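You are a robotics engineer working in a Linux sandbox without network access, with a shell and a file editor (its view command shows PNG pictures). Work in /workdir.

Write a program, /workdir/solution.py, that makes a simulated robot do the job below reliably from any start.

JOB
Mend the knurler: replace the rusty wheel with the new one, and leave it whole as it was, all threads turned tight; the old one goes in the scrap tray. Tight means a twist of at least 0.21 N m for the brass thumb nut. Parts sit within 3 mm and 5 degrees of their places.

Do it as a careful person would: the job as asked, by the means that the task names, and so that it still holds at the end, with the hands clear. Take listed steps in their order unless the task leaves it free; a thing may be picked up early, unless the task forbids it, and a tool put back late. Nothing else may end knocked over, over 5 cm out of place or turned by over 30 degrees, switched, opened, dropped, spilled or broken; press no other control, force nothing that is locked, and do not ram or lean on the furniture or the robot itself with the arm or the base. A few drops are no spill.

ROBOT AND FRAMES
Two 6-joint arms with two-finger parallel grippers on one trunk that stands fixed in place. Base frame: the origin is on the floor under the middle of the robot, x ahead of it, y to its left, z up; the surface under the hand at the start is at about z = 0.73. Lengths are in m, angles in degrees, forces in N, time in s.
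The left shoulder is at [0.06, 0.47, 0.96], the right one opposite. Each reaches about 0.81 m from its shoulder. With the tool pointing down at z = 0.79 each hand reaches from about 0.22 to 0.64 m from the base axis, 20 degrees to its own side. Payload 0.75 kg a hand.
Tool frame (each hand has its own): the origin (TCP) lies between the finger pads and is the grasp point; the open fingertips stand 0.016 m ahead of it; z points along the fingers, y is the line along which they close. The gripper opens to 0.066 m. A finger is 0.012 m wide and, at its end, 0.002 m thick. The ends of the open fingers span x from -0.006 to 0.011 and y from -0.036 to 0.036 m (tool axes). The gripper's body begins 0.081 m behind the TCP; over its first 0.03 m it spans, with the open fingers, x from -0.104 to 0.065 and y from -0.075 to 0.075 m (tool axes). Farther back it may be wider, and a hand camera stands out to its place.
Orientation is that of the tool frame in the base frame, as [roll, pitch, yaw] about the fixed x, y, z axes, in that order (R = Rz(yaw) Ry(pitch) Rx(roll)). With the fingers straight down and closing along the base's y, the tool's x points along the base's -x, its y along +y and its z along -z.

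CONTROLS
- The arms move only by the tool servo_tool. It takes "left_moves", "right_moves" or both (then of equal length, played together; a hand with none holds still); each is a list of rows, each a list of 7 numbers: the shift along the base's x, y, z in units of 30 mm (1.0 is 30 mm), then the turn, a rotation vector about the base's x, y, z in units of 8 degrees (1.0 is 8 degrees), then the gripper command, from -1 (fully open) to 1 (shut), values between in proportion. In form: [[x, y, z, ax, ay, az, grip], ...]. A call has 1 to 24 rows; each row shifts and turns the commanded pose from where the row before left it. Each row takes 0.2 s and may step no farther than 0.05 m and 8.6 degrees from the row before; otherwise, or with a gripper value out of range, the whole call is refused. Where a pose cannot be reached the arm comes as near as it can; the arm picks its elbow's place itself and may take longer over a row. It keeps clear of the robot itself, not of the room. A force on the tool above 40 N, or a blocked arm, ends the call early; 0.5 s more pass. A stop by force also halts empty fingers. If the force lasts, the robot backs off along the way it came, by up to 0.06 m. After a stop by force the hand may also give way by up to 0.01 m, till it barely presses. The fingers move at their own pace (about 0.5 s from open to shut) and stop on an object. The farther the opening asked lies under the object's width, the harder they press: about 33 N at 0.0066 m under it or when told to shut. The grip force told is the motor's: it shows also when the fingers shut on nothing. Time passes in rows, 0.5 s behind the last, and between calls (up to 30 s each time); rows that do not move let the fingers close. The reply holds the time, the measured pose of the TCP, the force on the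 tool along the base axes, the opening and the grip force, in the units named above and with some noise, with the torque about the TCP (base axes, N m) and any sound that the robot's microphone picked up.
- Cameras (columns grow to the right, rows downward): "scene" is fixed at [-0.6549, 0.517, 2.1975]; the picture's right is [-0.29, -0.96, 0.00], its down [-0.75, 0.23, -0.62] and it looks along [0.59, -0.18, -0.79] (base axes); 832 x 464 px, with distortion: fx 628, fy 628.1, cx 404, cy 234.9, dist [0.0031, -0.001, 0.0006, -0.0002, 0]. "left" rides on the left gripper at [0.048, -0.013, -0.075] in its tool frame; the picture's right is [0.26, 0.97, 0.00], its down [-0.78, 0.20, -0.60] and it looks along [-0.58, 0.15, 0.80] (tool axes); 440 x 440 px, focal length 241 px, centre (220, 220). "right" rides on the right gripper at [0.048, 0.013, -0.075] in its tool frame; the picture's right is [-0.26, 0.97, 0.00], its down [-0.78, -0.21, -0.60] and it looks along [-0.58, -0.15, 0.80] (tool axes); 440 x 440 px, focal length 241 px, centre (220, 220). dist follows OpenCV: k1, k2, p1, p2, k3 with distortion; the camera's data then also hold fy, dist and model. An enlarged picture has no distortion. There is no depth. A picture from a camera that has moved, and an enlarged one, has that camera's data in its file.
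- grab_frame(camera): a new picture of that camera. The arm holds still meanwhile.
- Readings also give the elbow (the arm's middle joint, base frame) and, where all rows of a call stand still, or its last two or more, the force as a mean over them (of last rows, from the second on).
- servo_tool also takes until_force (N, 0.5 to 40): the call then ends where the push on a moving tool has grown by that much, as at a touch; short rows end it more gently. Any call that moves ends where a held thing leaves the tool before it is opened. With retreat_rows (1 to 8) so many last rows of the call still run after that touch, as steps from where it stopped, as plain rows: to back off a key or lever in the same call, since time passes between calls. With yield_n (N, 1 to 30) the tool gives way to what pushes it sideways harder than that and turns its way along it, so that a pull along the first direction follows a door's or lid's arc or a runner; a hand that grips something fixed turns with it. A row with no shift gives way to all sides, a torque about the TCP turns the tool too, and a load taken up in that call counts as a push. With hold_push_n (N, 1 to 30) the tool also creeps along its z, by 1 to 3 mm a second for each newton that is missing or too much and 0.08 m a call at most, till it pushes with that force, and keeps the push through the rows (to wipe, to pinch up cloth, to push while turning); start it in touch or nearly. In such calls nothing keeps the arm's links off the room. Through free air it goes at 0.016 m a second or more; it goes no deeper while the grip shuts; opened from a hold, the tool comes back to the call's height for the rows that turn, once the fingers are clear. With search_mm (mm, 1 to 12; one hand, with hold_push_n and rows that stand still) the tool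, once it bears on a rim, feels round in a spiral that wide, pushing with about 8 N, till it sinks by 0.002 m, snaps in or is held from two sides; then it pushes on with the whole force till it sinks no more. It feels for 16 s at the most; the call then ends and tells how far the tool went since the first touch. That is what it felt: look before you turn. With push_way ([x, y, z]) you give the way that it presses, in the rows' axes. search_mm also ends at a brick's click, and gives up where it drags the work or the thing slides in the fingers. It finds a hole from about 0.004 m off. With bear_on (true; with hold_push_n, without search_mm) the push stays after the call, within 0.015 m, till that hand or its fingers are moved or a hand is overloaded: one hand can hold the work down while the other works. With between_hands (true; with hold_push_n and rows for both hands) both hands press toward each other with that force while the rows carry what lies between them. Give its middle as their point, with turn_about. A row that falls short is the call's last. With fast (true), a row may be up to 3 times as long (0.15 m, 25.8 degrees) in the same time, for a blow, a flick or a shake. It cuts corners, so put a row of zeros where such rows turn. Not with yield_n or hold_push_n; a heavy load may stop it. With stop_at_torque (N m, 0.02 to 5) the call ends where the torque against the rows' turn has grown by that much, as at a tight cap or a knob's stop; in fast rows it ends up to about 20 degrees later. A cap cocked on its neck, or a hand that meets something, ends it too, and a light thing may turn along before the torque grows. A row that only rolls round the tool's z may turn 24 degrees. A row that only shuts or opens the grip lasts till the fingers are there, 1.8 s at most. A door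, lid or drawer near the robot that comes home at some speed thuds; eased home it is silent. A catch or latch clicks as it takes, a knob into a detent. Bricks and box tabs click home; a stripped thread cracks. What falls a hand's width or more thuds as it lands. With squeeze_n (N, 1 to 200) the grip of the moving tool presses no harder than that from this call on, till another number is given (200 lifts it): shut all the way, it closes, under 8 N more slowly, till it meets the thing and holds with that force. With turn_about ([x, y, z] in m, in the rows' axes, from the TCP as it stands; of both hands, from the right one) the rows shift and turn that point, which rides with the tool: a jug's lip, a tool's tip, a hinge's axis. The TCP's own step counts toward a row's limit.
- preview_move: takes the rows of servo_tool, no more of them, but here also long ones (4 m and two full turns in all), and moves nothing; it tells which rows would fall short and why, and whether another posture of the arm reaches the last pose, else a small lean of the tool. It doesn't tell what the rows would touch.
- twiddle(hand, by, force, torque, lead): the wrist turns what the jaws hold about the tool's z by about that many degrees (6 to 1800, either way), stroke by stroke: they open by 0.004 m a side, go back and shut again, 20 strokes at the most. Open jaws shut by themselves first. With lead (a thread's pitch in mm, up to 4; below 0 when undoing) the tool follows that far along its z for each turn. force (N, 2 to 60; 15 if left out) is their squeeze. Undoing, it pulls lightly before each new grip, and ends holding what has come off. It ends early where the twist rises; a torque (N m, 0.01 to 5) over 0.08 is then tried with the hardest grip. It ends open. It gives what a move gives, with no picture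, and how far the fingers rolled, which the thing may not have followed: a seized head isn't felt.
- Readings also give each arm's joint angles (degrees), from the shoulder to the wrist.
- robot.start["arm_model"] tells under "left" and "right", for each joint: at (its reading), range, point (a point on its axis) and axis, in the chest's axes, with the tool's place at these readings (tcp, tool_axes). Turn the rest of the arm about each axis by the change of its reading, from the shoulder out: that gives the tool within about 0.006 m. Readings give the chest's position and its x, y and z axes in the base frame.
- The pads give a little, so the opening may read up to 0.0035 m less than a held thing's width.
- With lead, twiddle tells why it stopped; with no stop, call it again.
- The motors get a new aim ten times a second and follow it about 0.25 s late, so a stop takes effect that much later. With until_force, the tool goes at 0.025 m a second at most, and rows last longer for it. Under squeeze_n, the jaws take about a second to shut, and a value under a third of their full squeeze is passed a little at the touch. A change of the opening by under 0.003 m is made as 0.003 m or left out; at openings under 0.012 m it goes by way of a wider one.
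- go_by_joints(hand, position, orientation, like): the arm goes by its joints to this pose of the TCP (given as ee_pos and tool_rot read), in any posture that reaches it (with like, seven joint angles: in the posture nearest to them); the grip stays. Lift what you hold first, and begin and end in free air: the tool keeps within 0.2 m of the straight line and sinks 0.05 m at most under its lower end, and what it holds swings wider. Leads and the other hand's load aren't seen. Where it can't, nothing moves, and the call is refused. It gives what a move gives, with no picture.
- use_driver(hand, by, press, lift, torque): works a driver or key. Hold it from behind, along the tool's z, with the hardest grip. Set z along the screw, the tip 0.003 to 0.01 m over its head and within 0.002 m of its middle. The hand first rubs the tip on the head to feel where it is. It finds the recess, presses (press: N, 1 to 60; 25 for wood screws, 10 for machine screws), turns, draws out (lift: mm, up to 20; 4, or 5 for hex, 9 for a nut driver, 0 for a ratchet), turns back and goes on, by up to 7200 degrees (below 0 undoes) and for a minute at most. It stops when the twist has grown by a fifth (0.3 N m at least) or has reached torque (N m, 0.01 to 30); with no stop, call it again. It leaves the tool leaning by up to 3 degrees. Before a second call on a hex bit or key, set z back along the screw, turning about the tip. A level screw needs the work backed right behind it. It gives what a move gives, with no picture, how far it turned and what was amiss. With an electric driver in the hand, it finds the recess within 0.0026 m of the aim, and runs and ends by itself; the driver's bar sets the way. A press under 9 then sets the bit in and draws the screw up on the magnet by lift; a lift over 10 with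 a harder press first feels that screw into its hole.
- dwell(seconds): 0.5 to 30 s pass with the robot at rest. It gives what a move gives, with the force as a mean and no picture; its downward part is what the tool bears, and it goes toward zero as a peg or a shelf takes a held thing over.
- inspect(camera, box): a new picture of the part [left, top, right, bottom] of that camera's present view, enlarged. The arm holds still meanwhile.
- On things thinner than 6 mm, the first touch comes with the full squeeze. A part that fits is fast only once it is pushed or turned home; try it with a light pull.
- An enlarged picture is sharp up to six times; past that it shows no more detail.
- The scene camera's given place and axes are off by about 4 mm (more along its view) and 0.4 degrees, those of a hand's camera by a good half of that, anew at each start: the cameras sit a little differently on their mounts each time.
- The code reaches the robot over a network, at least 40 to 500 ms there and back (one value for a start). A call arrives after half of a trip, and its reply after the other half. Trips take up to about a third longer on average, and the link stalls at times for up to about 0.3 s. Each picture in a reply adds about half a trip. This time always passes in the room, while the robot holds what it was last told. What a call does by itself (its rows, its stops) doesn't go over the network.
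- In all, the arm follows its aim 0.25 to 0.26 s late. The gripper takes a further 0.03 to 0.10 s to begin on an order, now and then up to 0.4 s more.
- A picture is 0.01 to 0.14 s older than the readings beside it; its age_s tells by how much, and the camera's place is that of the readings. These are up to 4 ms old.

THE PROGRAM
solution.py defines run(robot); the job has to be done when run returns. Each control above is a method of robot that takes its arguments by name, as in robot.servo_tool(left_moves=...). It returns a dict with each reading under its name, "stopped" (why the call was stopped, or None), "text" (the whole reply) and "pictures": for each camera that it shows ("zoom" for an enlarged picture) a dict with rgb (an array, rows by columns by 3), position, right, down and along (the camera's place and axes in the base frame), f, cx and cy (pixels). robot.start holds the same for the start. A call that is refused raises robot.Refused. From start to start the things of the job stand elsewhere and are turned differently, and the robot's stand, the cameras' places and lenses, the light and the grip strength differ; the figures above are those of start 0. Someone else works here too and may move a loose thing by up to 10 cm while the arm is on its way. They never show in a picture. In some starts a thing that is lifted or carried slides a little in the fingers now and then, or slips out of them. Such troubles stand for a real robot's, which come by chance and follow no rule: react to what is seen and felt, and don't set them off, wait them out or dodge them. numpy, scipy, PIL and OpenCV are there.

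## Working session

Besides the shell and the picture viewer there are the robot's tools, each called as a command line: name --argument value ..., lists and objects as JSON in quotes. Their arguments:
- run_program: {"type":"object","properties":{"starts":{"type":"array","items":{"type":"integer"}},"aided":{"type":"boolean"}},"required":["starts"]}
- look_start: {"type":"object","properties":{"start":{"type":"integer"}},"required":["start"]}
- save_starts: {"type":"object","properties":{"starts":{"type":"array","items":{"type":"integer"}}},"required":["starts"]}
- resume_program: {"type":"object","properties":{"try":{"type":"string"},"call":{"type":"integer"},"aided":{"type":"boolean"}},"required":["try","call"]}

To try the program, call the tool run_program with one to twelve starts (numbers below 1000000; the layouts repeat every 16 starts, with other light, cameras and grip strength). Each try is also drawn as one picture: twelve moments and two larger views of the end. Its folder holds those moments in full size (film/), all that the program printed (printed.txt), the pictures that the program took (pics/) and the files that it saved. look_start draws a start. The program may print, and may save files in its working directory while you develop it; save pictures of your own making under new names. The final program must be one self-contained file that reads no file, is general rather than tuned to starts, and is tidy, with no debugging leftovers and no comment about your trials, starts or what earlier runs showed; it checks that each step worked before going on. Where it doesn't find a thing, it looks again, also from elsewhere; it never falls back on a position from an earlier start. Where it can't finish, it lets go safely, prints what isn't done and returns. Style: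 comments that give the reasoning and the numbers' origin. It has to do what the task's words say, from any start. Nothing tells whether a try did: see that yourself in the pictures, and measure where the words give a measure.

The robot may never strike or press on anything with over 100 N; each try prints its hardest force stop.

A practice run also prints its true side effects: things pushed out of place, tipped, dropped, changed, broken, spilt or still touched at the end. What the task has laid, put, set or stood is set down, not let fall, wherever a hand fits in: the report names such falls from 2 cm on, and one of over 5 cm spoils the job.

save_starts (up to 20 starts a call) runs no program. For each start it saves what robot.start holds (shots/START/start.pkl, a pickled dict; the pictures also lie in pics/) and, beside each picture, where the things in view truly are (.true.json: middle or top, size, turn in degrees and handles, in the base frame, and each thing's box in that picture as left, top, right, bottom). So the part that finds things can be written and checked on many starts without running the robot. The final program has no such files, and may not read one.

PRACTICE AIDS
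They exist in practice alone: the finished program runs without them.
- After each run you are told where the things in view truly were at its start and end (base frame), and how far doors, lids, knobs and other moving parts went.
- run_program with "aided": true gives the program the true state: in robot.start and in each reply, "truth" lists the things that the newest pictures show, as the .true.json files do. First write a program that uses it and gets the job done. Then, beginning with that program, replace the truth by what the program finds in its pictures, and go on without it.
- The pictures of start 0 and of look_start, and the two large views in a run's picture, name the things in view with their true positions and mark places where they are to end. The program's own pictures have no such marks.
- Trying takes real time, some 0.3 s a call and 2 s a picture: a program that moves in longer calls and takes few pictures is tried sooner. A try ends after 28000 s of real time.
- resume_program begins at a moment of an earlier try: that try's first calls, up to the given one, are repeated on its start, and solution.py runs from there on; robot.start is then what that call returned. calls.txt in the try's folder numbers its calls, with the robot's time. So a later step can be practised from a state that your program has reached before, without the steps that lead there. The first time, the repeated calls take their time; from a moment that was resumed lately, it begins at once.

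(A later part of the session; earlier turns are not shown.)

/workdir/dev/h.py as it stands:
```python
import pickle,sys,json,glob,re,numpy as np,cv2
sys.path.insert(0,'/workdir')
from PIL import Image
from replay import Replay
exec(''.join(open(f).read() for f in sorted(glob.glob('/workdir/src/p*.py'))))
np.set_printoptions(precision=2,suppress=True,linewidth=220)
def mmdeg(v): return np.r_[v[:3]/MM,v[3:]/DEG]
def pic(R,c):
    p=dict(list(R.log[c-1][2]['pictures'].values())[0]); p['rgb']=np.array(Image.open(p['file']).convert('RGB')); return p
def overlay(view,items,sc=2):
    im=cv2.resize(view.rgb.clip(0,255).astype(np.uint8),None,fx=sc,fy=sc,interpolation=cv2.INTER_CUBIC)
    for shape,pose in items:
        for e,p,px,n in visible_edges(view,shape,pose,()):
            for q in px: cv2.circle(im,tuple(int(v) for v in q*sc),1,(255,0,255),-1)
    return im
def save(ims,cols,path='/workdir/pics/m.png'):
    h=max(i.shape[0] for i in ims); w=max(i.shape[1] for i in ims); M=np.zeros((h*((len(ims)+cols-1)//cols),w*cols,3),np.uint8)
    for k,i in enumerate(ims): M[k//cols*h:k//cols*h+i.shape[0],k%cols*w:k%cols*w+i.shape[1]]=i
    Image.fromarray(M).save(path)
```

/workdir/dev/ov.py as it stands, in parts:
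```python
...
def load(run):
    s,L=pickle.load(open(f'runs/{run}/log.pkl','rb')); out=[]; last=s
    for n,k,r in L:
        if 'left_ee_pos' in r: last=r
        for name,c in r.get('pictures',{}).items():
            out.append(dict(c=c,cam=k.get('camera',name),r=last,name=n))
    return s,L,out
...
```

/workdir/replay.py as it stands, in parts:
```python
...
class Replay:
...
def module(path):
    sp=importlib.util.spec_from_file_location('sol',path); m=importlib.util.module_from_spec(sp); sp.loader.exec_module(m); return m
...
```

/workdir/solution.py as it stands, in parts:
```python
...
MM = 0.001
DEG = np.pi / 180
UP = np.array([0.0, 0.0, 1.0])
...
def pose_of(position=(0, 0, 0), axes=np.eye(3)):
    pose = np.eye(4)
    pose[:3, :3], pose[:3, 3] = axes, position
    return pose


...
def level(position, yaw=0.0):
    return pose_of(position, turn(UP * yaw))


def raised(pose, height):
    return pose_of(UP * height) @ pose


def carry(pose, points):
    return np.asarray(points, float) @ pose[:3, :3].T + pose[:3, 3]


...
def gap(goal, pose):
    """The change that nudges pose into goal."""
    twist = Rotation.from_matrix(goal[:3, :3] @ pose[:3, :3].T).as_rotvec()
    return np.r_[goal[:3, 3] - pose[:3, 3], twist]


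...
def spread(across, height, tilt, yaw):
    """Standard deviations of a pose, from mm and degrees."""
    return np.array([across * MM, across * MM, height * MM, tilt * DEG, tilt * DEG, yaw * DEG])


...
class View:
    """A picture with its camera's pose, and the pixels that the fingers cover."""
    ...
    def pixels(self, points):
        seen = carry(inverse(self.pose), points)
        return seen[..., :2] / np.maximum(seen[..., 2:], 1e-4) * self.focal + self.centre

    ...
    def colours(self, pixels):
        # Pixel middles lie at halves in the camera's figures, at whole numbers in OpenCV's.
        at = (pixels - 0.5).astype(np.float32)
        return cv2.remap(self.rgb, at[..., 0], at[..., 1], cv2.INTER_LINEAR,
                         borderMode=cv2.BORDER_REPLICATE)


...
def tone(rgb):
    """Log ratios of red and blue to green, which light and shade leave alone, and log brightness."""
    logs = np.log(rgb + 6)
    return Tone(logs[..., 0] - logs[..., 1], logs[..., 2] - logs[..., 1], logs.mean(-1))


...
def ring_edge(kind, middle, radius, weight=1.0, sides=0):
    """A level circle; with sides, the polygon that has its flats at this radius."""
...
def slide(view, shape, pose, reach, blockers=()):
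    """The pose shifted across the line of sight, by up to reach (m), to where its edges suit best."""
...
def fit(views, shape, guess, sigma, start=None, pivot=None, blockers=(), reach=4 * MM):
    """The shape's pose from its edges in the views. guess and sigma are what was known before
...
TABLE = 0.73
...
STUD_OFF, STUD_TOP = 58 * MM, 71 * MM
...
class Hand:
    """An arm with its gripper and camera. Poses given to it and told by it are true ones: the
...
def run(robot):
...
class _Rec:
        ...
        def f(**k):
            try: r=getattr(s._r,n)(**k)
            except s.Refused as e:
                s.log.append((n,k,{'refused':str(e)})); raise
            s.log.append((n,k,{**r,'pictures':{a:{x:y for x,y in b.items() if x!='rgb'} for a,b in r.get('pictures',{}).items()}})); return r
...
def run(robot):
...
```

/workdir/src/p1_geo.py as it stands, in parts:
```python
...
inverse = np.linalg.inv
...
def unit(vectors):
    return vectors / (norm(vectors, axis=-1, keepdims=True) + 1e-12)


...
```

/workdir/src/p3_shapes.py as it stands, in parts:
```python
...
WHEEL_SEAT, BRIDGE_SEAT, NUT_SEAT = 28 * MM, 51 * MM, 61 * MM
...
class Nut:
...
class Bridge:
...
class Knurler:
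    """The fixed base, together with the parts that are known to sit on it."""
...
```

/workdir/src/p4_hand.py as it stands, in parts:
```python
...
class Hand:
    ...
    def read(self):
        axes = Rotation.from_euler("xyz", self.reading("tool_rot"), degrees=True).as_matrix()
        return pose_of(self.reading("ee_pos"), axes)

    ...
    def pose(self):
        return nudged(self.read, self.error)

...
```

run_program --starts '[0,5,7,10,14,15]' --aided true

```text
start 0: the program ran to its end; ended at 14 s after 14 calls; force stops 0; side effects: none; picture: runs/013_start0/film.png
truly, at the start (base frame, m): new wheel middle [0.239, 0.137, 0.741], turned -37.0 degrees; yellow bridge middle [0.277, 0.256, 0.786], turned -45.0 degrees; brass thumb nut middle [0.236, 0.297, 0.799], turned -45.0 degrees; brass thumb nut middle [0.318, 0.215, 0.799], turned -45.0 degrees; rusty wheel middle [0.277, 0.256, 0.769], turned -45.0 degrees; scrap tray top [0.386, 0.087, 0.734], turned 129.0 degrees; leaflet middle [0.439, 0.491, 0.863], turned -55.0 degrees; scrap tray middle [0.386, 0.087, 0.745], turned -51.0 degrees; sample box right lid wing middle [0.118, 0.669, 0.731], turned to 0.0 degrees (shut 90.0, open 0.0); sample box right back ear middle [0.055, 0.593, 0.731], turned to 0.0 degrees (shut 90.0, open 0.0); red plug middle [0.639, -0.009, 0.737], turned -135.0 degrees; blue plug middle [0.636, -0.063, 0.737], turned -135.0 degrees
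truly, at the end (base frame, m): new wheel middle [0.239, 0.137, 0.741], turned -37.0 degrees; yellow bridge middle [0.277, 0.256, 0.786], turned -45.0 degrees; brass thumb nut middle [0.236, 0.297, 0.799], turned -45.0 degrees; brass thumb nut middle [0.318, 0.215, 0.799], turned -45.0 degrees; rusty wheel middle [0.277, 0.256, 0.769], turned -45.0 degrees; scrap tray top [0.386, 0.087, 0.734], turned 129.0 degrees; scrap tray middle [0.386, 0.087, 0.745], turned -51.0 degrees; leaflet middle [0.439, 0.491, 0.863], turned -55.0 degrees
truly, parts that move: sample box right lid wing turns from 90 (shut) to 0 (open) degrees: 0 at the start, 0 to 0 on the way, 0 at the end; sample box right back ear turns from 90 (shut) to 0 (open) degrees: 0 at the start, 0 to 0 on the way, 0 at the end

start 5: the program ran to its end; ended at 13 s after 14 calls; force stops 0; side effects: none; picture: runs/013_start5/film.png
truly, at the start (base frame, m): new wheel middle [0.383, 0.004, 0.741], turned -108.0 degrees; yellow bridge middle [0.419, 0.115, 0.786], turned -45.0 degrees; brass thumb nut middle [0.378, 0.156, 0.799], turned -45.0 degrees; brass thumb nut middle [0.46, 0.074, 0.799], turned -45.0 degrees; rusty wheel middle [0.419, 0.115, 0.769], turned -45.0 degrees; scrap tray top [0.546, -0.032, 0.734], turned 126.0 degrees; leaflet middle [0.628, 0.3, 0.863], turned -49.0 degrees; scrap tray middle [0.546, -0.032, 0.745], turned -54.0 degrees; black lids middle [0.21, 0.337, 0.738], turned -45.0 degrees; sample box right back ear middle [0.197, 0.451, 0.731], turned to 0.0 degrees (shut 90.0, open 0.0); sample box right lid wing middle [0.259, 0.528, 0.731], turned to 0.0 degrees (shut 90.0, open 0.0); sample box right side middle [0.126, 0.381, 0.731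], turned to 0.0 degrees (shut 90.0, open 0.0)
truly, at the end (base frame, m): new wheel middle [0.383, 0.004, 0.741], turned -108.0 degrees; yellow bridge middle [0.419, 0.115, 0.786], turned -45.0 degrees; brass thumb nut middle [0.46, 0.074, 0.799], turned -45.0 degrees; rusty wheel middle [0.419, 0.115, 0.769], turned -45.0 degrees; scrap tray top [0.546, -0.032, 0.734], turned 126.0 degrees; scrap tray middle [0.546, -0.032, 0.745], turned -54.0 degrees; leaflet middle [0.628, 0.3, 0.863], turned -49.0 degrees
truly, parts that move: sample box right back ear turns from 90 (shut) to 0 (open) degrees: 0 at the start, 0 to 0 on the way, 0 at the end; sample box right lid wing turns from 90 (shut) to 0 (open) degrees: 0 at the start, 0 to 0 on the way, 0 at the end; sample box right side turns from 90 (shut) to 0 (open) degrees: 0 at the start, 0 to 0 on the way, 0 at the end; sample box back wall turns from 90 (shut) to 0 (open) degrees: -0 at the start, -0 to -0 on the way, -0 at the end

start 7: the program ran to its end; ended at 13 s after 14 calls; force stops 0; side effects: none; picture: runs/013_start7/film.png
truly, at the start (base frame, m): new wheel middle [0.324, -0.062, 0.741], turned 52.0 degrees; yellow bridge middle [0.477, -0.115, 0.786], turned -90.0 degrees; brass thumb nut middle [0.477, -0.057, 0.799], turned -90.0 degrees; brass thumb nut middle [0.477, -0.173, 0.799], turned -90.0 degrees; rusty wheel middle [0.477, -0.115, 0.769], turned -90.0 degrees; scrap tray top [0.482, -0.285, 0.734], turned 91.0 degrees; stirrers middle [0.362, 0.19, 0.738], turned -6.0 degrees; black lids middle [0.487, 0.19, 0.738], turned -90.0 degrees; sample box right front ear middle [0.356, 0.28, 0.731], turned to -0.0 degrees (shut 90.0, open 0.0); scrap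 tray middle [0.482, -0.285, 0.745], turned -89.0 degrees; sample box right side middle [0.458, 0.28, 0.731], turned to 0.0 degrees (shut 90.0, open 0.0); sample box right back ear middle [0.558, 0.28, 0.731], turned to 0.0 degrees (shut 90.0, open 0.0); leaflet middle [0.706, -0.047, 0.863], turned -90.0 degrees; sample box front wall middle [0.358, 0.4, 0.731], turned to -0.0 degrees (shut 90.0, open 0.0); sample box wall top middle [0.331, 0.4, 0.731], turned to -0.0 degrees (shut 90.0, open 0.0); sample box inner wall middle [0.305, 0.4, 0.731], turned to 0.0 degrees (shut 90.0, open 0.0)
truly, at the end (base frame, m): new wheel middle [0.324, -0.062, 0.741], turned 52.0 degrees; yellow bridge middle [0.477, -0.115, 0.786], turned -90.0 degrees; brass thumb nut middle [0.477, -0.057, 0.799], turned -90.0 degrees; brass thumb nut middle [0.477, -0.173, 0.799], turned -90.0 degrees; rusty wheel middle [0.477, -0.115, 0.769], turned -90.0 degrees; scrap tray top [0.482, -0.285, 0.734], turned 91.0 degrees; sample box inner wall middle [0.305, 0.4, 0.731], turned to 0.0 degrees (shut 90.0, open 0.0); sample box wall top middle [0.331, 0.4, 0.731], turned to -0.0 degrees (shut 90.0, open 0.0); sample box front wall middle [0.358, 0.4, 0.731], turned to -0.0 degrees (shut 90.0, open 0.0); scrap tray middle [0.482, -0.285, 0.745], turned -89.0 degrees; stirrers middle [0.362, 0.19, 0.738], turned -6.0 degrees; sample box left front ear middle [0.356, 0.52, 0.731], turned to -0.0 degrees (shut 90.0, open 0.0); sample box right front ear middle [0.356, 0.28, 0.731], turned to -0.0 degrees (shut 90.0, open 0.0); sample box middle [0.458, 0.4, 0.731], turned -90.0 degrees; black lids middle [0.487, 0.19, 0.738], turned -90.0 degrees; white lids middle [0.367, 0.61, 0.738],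 turned -90.0 degrees
truly, parts that move: sample box right front ear turns from 90 (shut) to 0 (open) degrees: -0 at the start, -0 to -0 on the way, -0 at the end; sample box right side turns from 90 (shut) to 0 (open) degrees: 0 at the start, 0 to 0 on the way, 0 at the end; sample box right back ear turns from 90 (shut) to 0 (open) degrees: 0 at the start, 0 to 0 on the way, 0 at the end; sample box front wall turns from 90 (shut) to 0 (open) degrees: -0 at the start, -0 to -0 on the way, -0 at the end; sample box wall top turns from 90 (shut) to 0 (open) degrees: -0 at the start, -0 to -0 on the way, -0 at the end; sample box inner wall turns from 90 (shut) to 0 (open) degrees: 0 at the start, 0 to 0 on the way, 0 at the end; sample box left front ear turns from 90 (shut) to 0 (open) degrees: -0 at the start, -0 to -0 on the way, -0 at the end; sample box left side turns from 90 (shut) to 0 (open) degrees: 0 at the start, 0 to 0 on the way, 0 at the end

start 10: the program ran to its end; ended at 16 s after 14 calls; force stops 0; side effects: none; picture: runs/013_start10/film.png
truly, at the start (base frame, m): new wheel middle [0.361, 0.036, 0.741], turned 169.0 degrees; yellow bridge middle [0.477, 0.085, 0.786], turned -90.0 degrees; brass thumb nut middle [0.477, 0.143, 0.799], turned -90.0 degrees; brass thumb nut middle [0.477, 0.027, 0.799], turned -90.0 degrees; rusty wheel middle [0.477, 0.085, 0.769], turned -90.0 degrees; scrap tray top [0.515, -0.063, 0.734], turned 107.0 degrees; scrap tray middle [0.515, -0.063, 0.745], turned -73.0 degrees; stirrers middle [0.362, 0.39, 0.738], turned -6.0 degrees; black lids middle [0.487, 0.39, 0.738], turned -90.0 degrees; red plug middle [0.545, -0.358, 0.737], turned 180.0 degrees
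truly, at the end (base frame, m): new wheel middle [0.361, 0.036, 0.741], turned 169.0 degrees; yellow bridge middle [0.477, 0.085, 0.786], turned -90.0 degrees; brass thumb nut middle [0.477, 0.143, 0.799], turned -90.0 degrees; brass thumb nut middle [0.477, 0.027, 0.799], turned -90.0 degrees; rusty wheel middle [0.477, 0.085, 0.769], turned -90.0 degrees; scrap tray top [0.515, -0.063, 0.734], turned 107.0 degrees; scrap tray middle [0.515, -0.063, 0.745], turned -73.0 degrees; blue plug middle [0.505, -0.394, 0.737], turned 180.0 degrees; stirrers middle [0.362, 0.39, 0.738], turned -6.0 degrees; red plug middle [0.545, -0.358, 0.737], turned 180.0 degrees; leaflet middle [0.746, 0.066, 0.863], turned -98.0 degrees; black lids middle [0.487, 0.39, 0.738], turned -90.0 degrees; black plug middle [0.585, -0.394, 0.737], turned 180.0 degrees; yellow plug middle [0.625, -0.358, 0.737], turned 180.0 degrees
truly, parts that move: sample box right front ear turns from 90 (shut) to 0 (open) degrees: -0 at the start, -0 to -0 on the way, -0 at the end; sample box right side turns from 90 (shut) to 0 (open) degrees: 0 at the start, 0 to 0 on the way, 0 at the end

start 14: the program ran to its end; ended at 13 s after 14 calls; force stops 0; side effects: none; picture: runs/013_start14/film.png
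truly, at the start (base frame, m): new wheel middle [0.5, 0.023, 0.741], turned -63.0 degrees; yellow bridge middle [0.427, 0.035, 0.786], turned -90.0 degrees; brass thumb nut middle [0.427, 0.093, 0.799], turned -90.0 degrees; brass thumb nut middle [0.427, -0.023, 0.799], turned -90.0 degrees; rusty wheel middle [0.427, 0.035, 0.769], turned -90.0 degrees; scrap tray top [0.43, -0.135, 0.734], turned 81.0 degrees; stirrers middle [0.312, 0.34, 0.738], turned -6.0 degrees; black lids middle [0.437, 0.34, 0.738], turned -90.0 degrees; scrap tray middle [0.43, -0.135, 0.745], turned -99.0 degrees; sample box right side middle [0.408, 0.43, 0.731], turned to 0.0 degrees (shut 90.0, open 0.0); sample box right front ear middle [0.306, 0.43, 0.731], turned to -0.0 degrees (shut 90.0, open 0.0); sample box right back ear middle [0.508, 0.43, 0.731], turned to 0.0 degrees (shut 90.0, open 0.0); leaflet middle [0.657, 0.021, 0.863], turned -94.0 degrees; sample box right lid wing middle [0.607, 0.44, 0.731], turned to 0.0 degrees (shut 90.0, open 0.0); sample box middle [0.408, 0.55, 0.731], turned -90.0 degrees; sample box front wall middle [0.308, 0.55, 0.731], turned to -0.0 degrees (shut 90.0, open 0.0)
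truly, at the end (base frame, m): new wheel middle [0.5, 0.023, 0.741], turned -63.0 degrees; yellow bridge middle [0.427, 0.035, 0.786], turned -90.0 degrees; brass thumb nut middle [0.427, 0.093, 0.799], turned -90.0 degrees; brass thumb nut middle [0.427, -0.023, 0.799], turned -90.0 degrees; rusty wheel middle [0.427, 0.035, 0.769], turned -90.0 degrees; scrap tray top [0.43, -0.135, 0.734], turned 81.0 degrees; leaflet middle [0.657, 0.021, 0.863], turned -94.0 degrees; scrap tray middle [0.43, -0.135, 0.745], turned -99.0 degrees; black lids middle [0.437, 0.34, 0.738], turned -90.0 degrees; blue plug middle [0.455, -0.444, 0.737], turned 180.0 degrees; red plug middle [0.495, -0.408, 0.737], turned 180.0 degrees; stirrers middle [0.312, 0.34, 0.738], turned -6.0 degrees; black plug middle [0.535, -0.444, 0.737], turned 180.0 degrees; yellow plug middle [0.575, -0.408, 0.737], turned 180.0 degrees; sample box right back ear middle [0.508, 0.43, 0.731], turned to 0.0 degrees (shut 90.0, open 0.0); sample box right side middle [0.408, 0.43, 0.731], turned to 0.0 degrees (shut 90.0, open 0.0)
truly, parts that move: sample box right side turns from 90 (shut) to 0 (open) degrees: 0 at the start, 0 to 0 on the way, 0 at the end; sample box right front ear turns from 90 (shut) to 0 (open) degrees: -0 at the start, -0 to -0 on the way, -0 at the end; sample box right back ear turns from 90 (shut) to 0 (open) degrees: 0 at the start, 0 to 0 on the way, 0 at the end; sample box right lid wing turns from 90 (shut) to 0 (open) degrees: 0 at the start, 0 to 0 on the way, 0 at the end; sample box front wall turns from 90 (shut) to 0 (open) degrees: -0 at the start, -0 to -0 on the way, -0 at the end; sample box inner wall turns from 90 (shut) to 0 (open) degrees: 0 at the start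, 0 to 0 on the way, 0 at the end; sample box wall top turns from 90 (shut) to 0 (open) degrees: -0 at the start, -0 to -0 on the way, -0 at the end

start 15: the program ran to its end; ended at 16 s after 14 calls; force stops 0; side effects: none; picture: runs/013_start15/film.png
truly, at the start (base frame, m): new wheel middle [0.345, 0.153, 0.741], turned 38.0 degrees; yellow bridge middle [0.427, 0.035, 0.786], turned -90.0 degrees; brass thumb nut middle [0.427, 0.093, 0.799], turned -90.0 degrees; brass thumb nut middle [0.427, -0.023, 0.799], turned -90.0 degrees; rusty wheel middle [0.427, 0.035, 0.769], turned -90.0 degrees; scrap tray top [0.389, -0.131, 0.734], turned 99.0 degrees; scrap tray middle [0.389, -0.131, 0.745], turned -81.0 degrees; leaflet middle [0.582, 0.144, 0.863], turned -90.0 degrees; stirrers middle [0.312, 0.34, 0.738], turned -6.0 degrees; black lids middle [0.437, 0.34, 0.738], turned -90.0 degrees; sample box right front ear middle [0.306, 0.43, 0.731], turned to -0.0 degrees (shut 90.0, open 0.0); sample box right side middle [0.408, 0.43, 0.731], turned to 0.0 degrees (shut 90.0, open 0.0); red plug middle [0.495, -0.408, 0.737], turned 180.0 degrees; sample box right back ear middle [0.508, 0.43, 0.731], turned to 0.0 degrees (shut 90.0, open 0.0); blue plug middle [0.455, -0.444, 0.737], turned 180.0 degrees
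truly, at the end (base frame, m): new wheel middle [0.345, 0.153, 0.741], turned 38.0 degrees; yellow bridge middle [0.427, 0.035, 0.786], turned -90.0 degrees; brass thumb nut middle [0.427, 0.093, 0.799], turned -90.0 degrees; brass thumb nut middle [0.427, -0.023, 0.799], turned -90.0 degrees; rusty wheel middle [0.427, 0.035, 0.769], turned -90.0 degrees; scrap tray top [0.389, -0.131, 0.734], turned 99.0 degrees; stirrers middle [0.312, 0.34, 0.738], turned -6.0 degrees; leaflet middle [0.582, 0.144, 0.863], turned -90.0 degrees; black lids middle [0.437, 0.34, 0.738], turned -90.0 degrees; scrap tray middle [0.389, -0.131, 0.745], turned -81.0 degrees; sample box right front ear middle [0.306, 0.43, 0.731], turned to -0.0 degrees (shut 90.0, open 0.0); blue plug middle [0.455, -0.444, 0.737], turned 180.0 degrees; sample box right side middle [0.408, 0.43, 0.731], turned to 0.0 degrees (shut 90.0, open 0.0); red plug middle [0.495, -0.408, 0.737], turned 180.0 degrees; sample box right back ear middle [0.508, 0.43, 0.731], turned to 0.0 degrees (shut 90.0, open 0.0); black plug middle [0.535, -0.444, 0.737], turned 180.0 degrees
truly, parts that move: sample box right front ear turns from 90 (shut) to 0 (open) degrees: -0 at the start, -0 to -0 on the way, -0 at the end; sample box right side turns from 90 (shut) to 0 (open) degrees: 0 at the start, 0 to 0 on the way, 0 at the end; sample box right back ear turns from 90 (shut) to 0 (open) degrees: 0 at the start, 0 to 0 on the way, 0 at the end; sample box inner wall turns from 90 (shut) to 0 (open) degrees: 0 at the start, 0 to 0 on the way, 0 at the end; sample box wall top turns from 90 (shut) to 0 (open) degrees: -0 at the start, -0 to -0 on the way, -0 at the end; sample box front wall turns from 90 (shut)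 to 0 (open) degrees: -0 at the start, -0 to -0 on the way, -0 at the end
```

```bash
cd /workdir; for d in $(ls -d runs/* | tail -6); do echo $d $(cat $d/notes.txt | cut -c1-200); done
```

```text
runs/013_start0 [9] 0.9371 [14] real 21 s
runs/013_start10 [9] 0.9771 [14] real 22 s
runs/013_start14 [9] 1 [14] real 19 s
runs/013_start15 [9] 0.993 [14] real 20 s
runs/013_start5 [9] 1 [14] real 20 s
runs/013_start7 [9] 0.993 [14] real 17 s
```

```bash
cd /workdir && cat > t11.py <<'E'
exec(open('dev/h.py').read())
ims=[]
for s in (0,5,10,14):
    R=Replay(f'013_start{s}')
    for c in (3,4,10,12,14): ims.append(cv2.resize(pic(R,c)['rgb'],(330,330),interpolation=cv2.INTER_AREA))
save(ims,5)
E
python3 t11.py
```

```text
(no output)
```

View /workdir/pics/m.png

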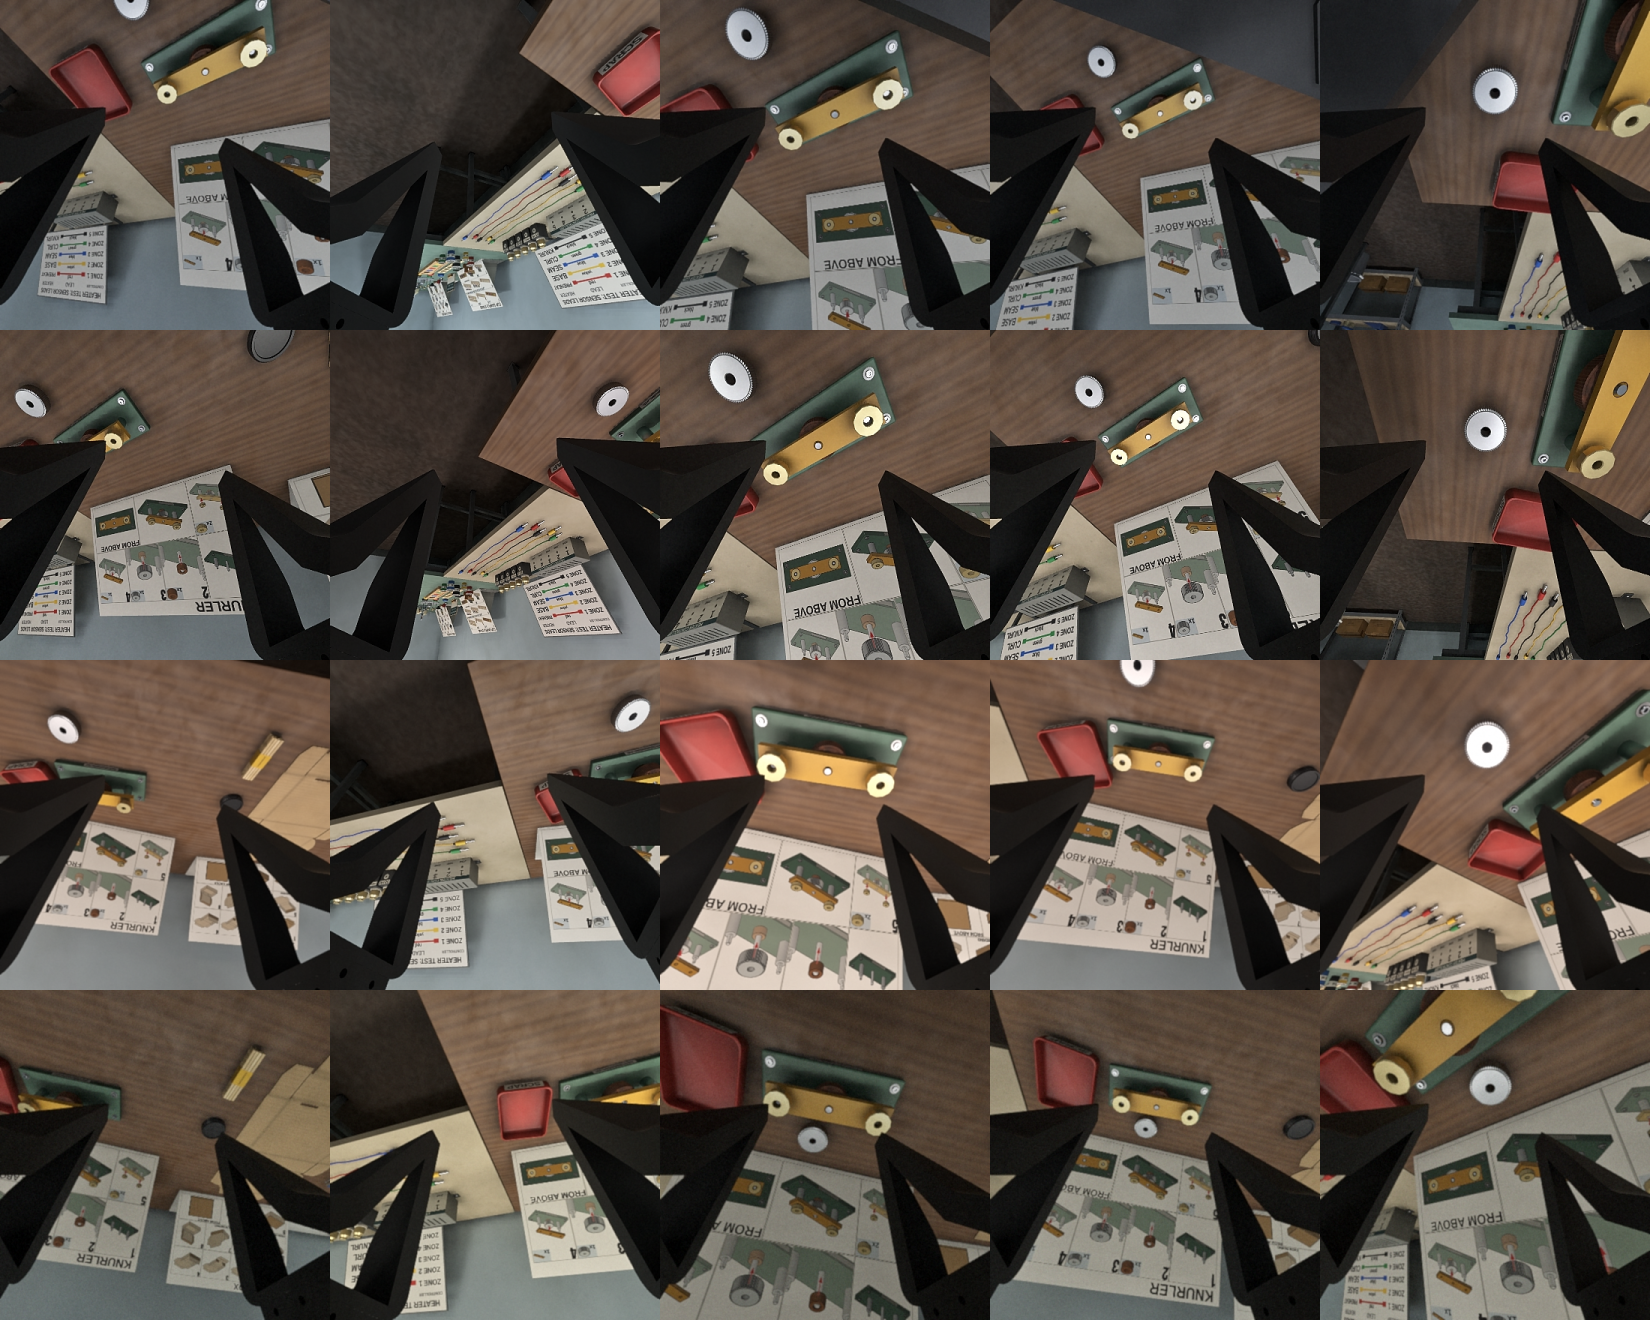

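```bash
cd /workdir && cat >> dev/h.py <<'E'
def views_of(run):
    """replay the run's own program, return {call: view} with hand pose/width attached"""
    import replay
    m=replay.module(f'/workdir/runs/{run}/solution.py'); out={}; old=m.Hand.look
    def look(self,*a,**k):
        v=old(self,*a,**k); w=View.__new__(View); w.__dict__.update(v.__dict__); w.tool=self.pose; w.width=self.width; w.side=self.side; w.truth=self.link.state.get('truth'); out[len(m._REC[0].log)]=w; return v
    m.Hand.look=look; m.run(Replay(run)); return out
def flat(view,pose,r,n=500):
    a=np.linspace(-r,r,n); X,Y=np.meshgrid(a,-a); return view.colours(view.pixels(carry(pose,np.stack([X,Y,0*X],-1)))).clip(0,255).astype(np.uint8)
def radial(view,pose,rs,a0=0,a1=360):
    A,Rr=np.meshgrid(np.radians(np.linspace(a0,a1,180)),rs); return tone(view.colours(view.pixels(carry(pose,np.stack([Rr*np.cos(A),Rr*np.sin(A),0*A],-1)))))
E
cat > t12.py <<'E'
exec(open('dev/h.py').read())
V=views_of('012_start9'); pickle.dump({k:v.__dict__ for k,v in V.items()},open('v012.pkl','wb'))
class W:
    solids=[]
    def edges(s,eye): return [ring_edge('bright',UP*.022,21.2*MM)]
ims=[]
for c in (312,314,316):
    v=V[c]; g=level([.312,.103,TABLE]); st=slide(v,W(),g,.01); f=fit([v],W(),g,spread(5,.3,.3,1),st); print(f.share,mmdeg(gap(f.pose,g)))
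    rs=np.arange(3,26,.2)*MM; t=radial(v,raised(f.pose,.022),rs); L=np.median(t.light,1)
    print([(round(r*1e3,1),round(float(l),1)) for r,l in zip(rs.tolist(),L) if r<.0075 or r>.0195])
    ims.append(flat(v,raised(f.pose,.022),.028))
K=level([.377,-.015,TABLE],-90*DEG)
for c in (238,300,303): ims.append(flat(V[c],K@pose_of([STUD_OFF,0,.071]),.0125))
save(ims,3)
E
python3 t12.py
```

```text
1.0 [-1.1   0.07  0.13 -0.03 -0.04 -0.  ]
[(3.0, 3.3), (3.2, 3.3), (3.4, 3.3), (3.6, 3.4), (3.8, 3.4), (4.0, 3.4), (4.2, 3.5), (4.4, 3.5), (4.6, 3.6), (4.8, 3.7), (5.0, 3.9), (5.2, 4.2), (5.4, 4.3), (5.6, 4.5), (5.8, 4.8), (6.0, 5.2), (6.2, 5.4), (6.4, 5.5), (6.6, 5.5), (6.8, 5.5), (7.0, 5.5), (7.2, 5.5), (7.4, 5.5), (19.6, 5.5), (19.8, 5.5), (20.0, 5.5), (20.2, 5.5), (20.4, 5.5), (20.6, 5.5), (20.8, 5.5), (21.0, 5.4), (21.2, 5.2), (21.4, 4.8), (21.6, 4.6), (21.8, 4.7), (22.0, 4.8), (22.2, 4.9), (22.4, 4.9), (22.6, 4.8), (22.8, 4.8), (23.0, 4.7), (23.2, 4.6), (23.4, 4.5), (23.6, 4.4), (23.8, 4.3), (24.0, 4.2), (24.2, 4.2), (24.4, 4.1), (24.6, 4.1), (24.8, 4.1), (25.0, 4.2), (25.2, 4.2), (25.4, 4.2), (25.6, 4.2), (25.8, 4.2)]
1.0 [-0.32  1.13  0.1  -0.   -0.02 -0.  ]
[(3.0, 3.2), (3.2, 3.2), (3.4, 3.3), (3.6, 3.5), (3.8, 3.5), (4.0, 3.6), (4.2, 3.6), (4.4, 3.6), (4.6, 3.6), (4.8, 3.8), (5.0, 4.0), (5.2, 4.3), (5.4, 4.4), (5.6, 4.5), (5.8, 4.8), (6.0, 5.2), (6.2, 5.4), (6.4, 5.5), (6.6, 5.5), (6.8, 5.5), (7.0, 5.5), (7.2, 5.5), (7.4, 5.5), (19.6, 5.5), (19.8, 5.5), (20.0, 5.5), (20.2, 5.5), (20.4, 5.5), (20.6, 5.5), (20.8, 5.5), (21.0, 5.4), (21.2, 5.2), (21.4, 4.8), (21.6, 4.6), (21.8, 4.8), (22.0, 4.8), (22.2, 4.9), (22.4, 4.9), (22.6, 4.9), (22.8, 4.8), (23.0, 4.7), (23.2, 4.6), (23.4, 4.4), (23.6, 4.4), (23.8, 4.3), (24.0, 4.3), (24.2, 4.3), (24.4, 4.2), (24.6, 4.2), (24.8, 4.2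), (25.0, 4.2), (25.2, 4.2), (25.4, 4.2), (25.6, 4.2), (25.8, 4.2)]
0.9880952380952381 [ 0.01  1.19  0.07 -0.02  0.01 -0.  ]
[(3.0, 3.4), (3.2, 3.4), (3.4, 3.4), (3.6, 3.4), (3.8, 3.5), (4.0, 3.5), (4.2, 3.5), (4.4, 3.5), (4.6, 3.6), (4.8, 3.7), (5.0, 4.0), (5.2, 4.4), (5.4, 4.5), (5.6, 4.5), (5.8, 4.7), (6.0, 5.1), (6.2, 5.3), (6.4, 5.4), (6.6, 5.4), (6.8, 5.4), (7.0, 5.4), (7.2, 5.4), (7.4, 5.4), (19.6, 5.5), (19.8, 5.5), (20.0, 5.5), (20.2, 5.5), (20.4, 5.5), (20.6, 5.5), (20.8, 5.4), (21.0, 5.4), (21.2, 5.2), (21.4, 4.9), (21.6, 4.9), (21.8, 5.0), (22.0, 5.0), (22.2, 5.0), (22.4, 5.1), (22.6, 5.0), (22.8, 5.0), (23.0, 4.9), (23.2, 4.8), (23.4, 4.7), (23.6, 4.6), (23.8, 4.6), (24.0, 4.5), (24.2, 4.4), (24.4, 4.4), (24.6, 4.4), (24.8, 4.4), (25.0, 4.4), (25.2, 4.4), (25.4, 4.4), (25.6, 4.4), (25.8, 4.4)]
```

View /workdir/pics/m.png

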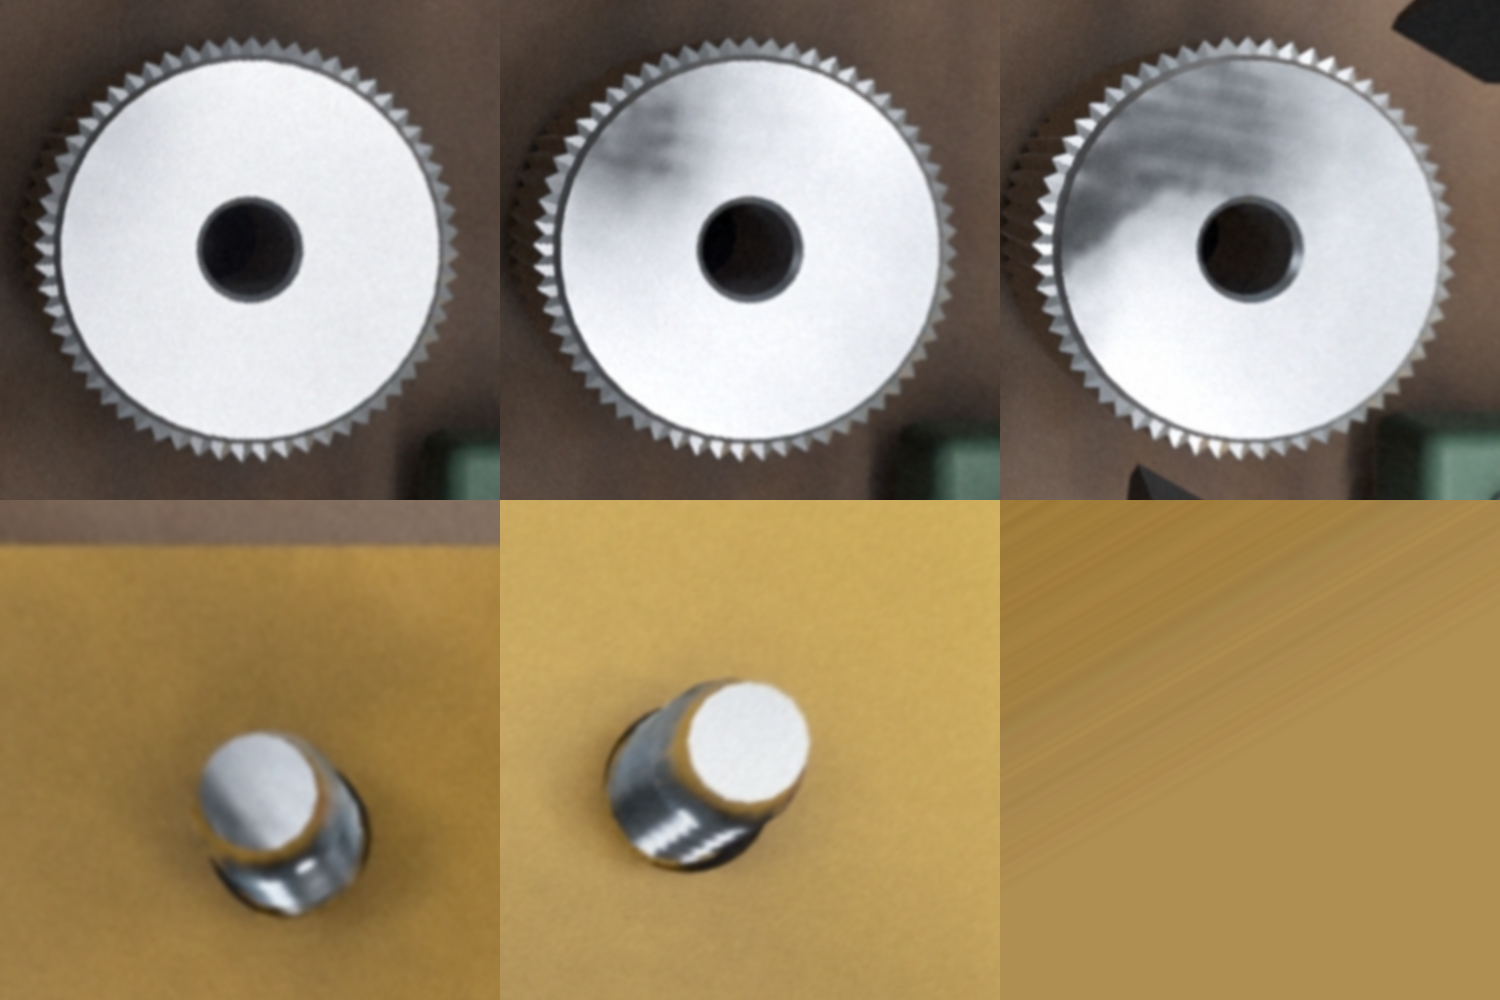

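```bash
cd /workdir && cat >> dev/h.py <<'E'
def load_views(f):
    out={}
    for k,d in pickle.load(open(f,'rb')).items():
        w=View.__new__(View); w.__dict__.update(d); out[k]=w
    return out
E
cat > t12.py <<'E'
exec(open('dev/h.py').read())
V=load_views('v012.pkl')
K=level([.377,-.015,TABLE],-90*DEG)
kn=Knurler([(Bridge(),UP*BRIDGE_SEAT),(Nut(0),np.array([-STUD_OFF,0,NUT_SEAT]))])
class S:
    solids=[]
    def edges(s,eye): return [ring_edge('bright',UP*0,3*MM)]
ims=[]
for cs in ((234,),(238,),(243,),(298,300),(302,303),(306,307),(254,)):
    vs=[V[c] for c in cs]; v=vs[-1]
    f=fit(vs,kn,K,spread(3,3,1,1),slide(vs[0],kn,K,.008),v.tool[:3,3]); 
    P=f.pose; out=[]
    for z in np.arange(64,73,.25):
        t=radial(v,P@pose_of([STUD_OFF,0,z*MM]),np.array([2.6,3.4])*MM); out.append((float((t.blue[0]-t.blue[1]+t.light[0]-t.light[1]).mean()),z))
    print(cs,f.share,f.count,max(out))
    # side view: plane through the stud axis facing the camera
    e=carry(inverse(P),v.pose[:3,3])-[STUD_OFF,0,0]; n=unit(e*[1,1,0]); side=np.cross(UP,n)
    ims.append(flat(v,P@pose_of([STUD_OFF,0,.066],np.column_stack([side,UP,n])),.015,375))
save(ims,4)
E
python3 t12.py
```

```text
(234,) 0.8788732394366198 312 (0.09023546427488327, np.float64(68.25))
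(238,) 0.7449664429530202 111 (1.0355733633041382, np.float64(67.5))
(243,) 0.5905172413793104 274 (0.40849727392196655, np.float64(64.0))
(298, 300) 0.8282208588957055 540 (0.9668850302696228, np.float64(67.5))
(302, 303) 0.7878787878787878 442 (0.00804748572409153, np.float64(64.0))
(306, 307) 0.6631205673758865 374 (0.01582461968064308, np.float64(65.75))
(254,) 0.710997442455243 278 (0.2575834393501282, np.float64(65.25))
```

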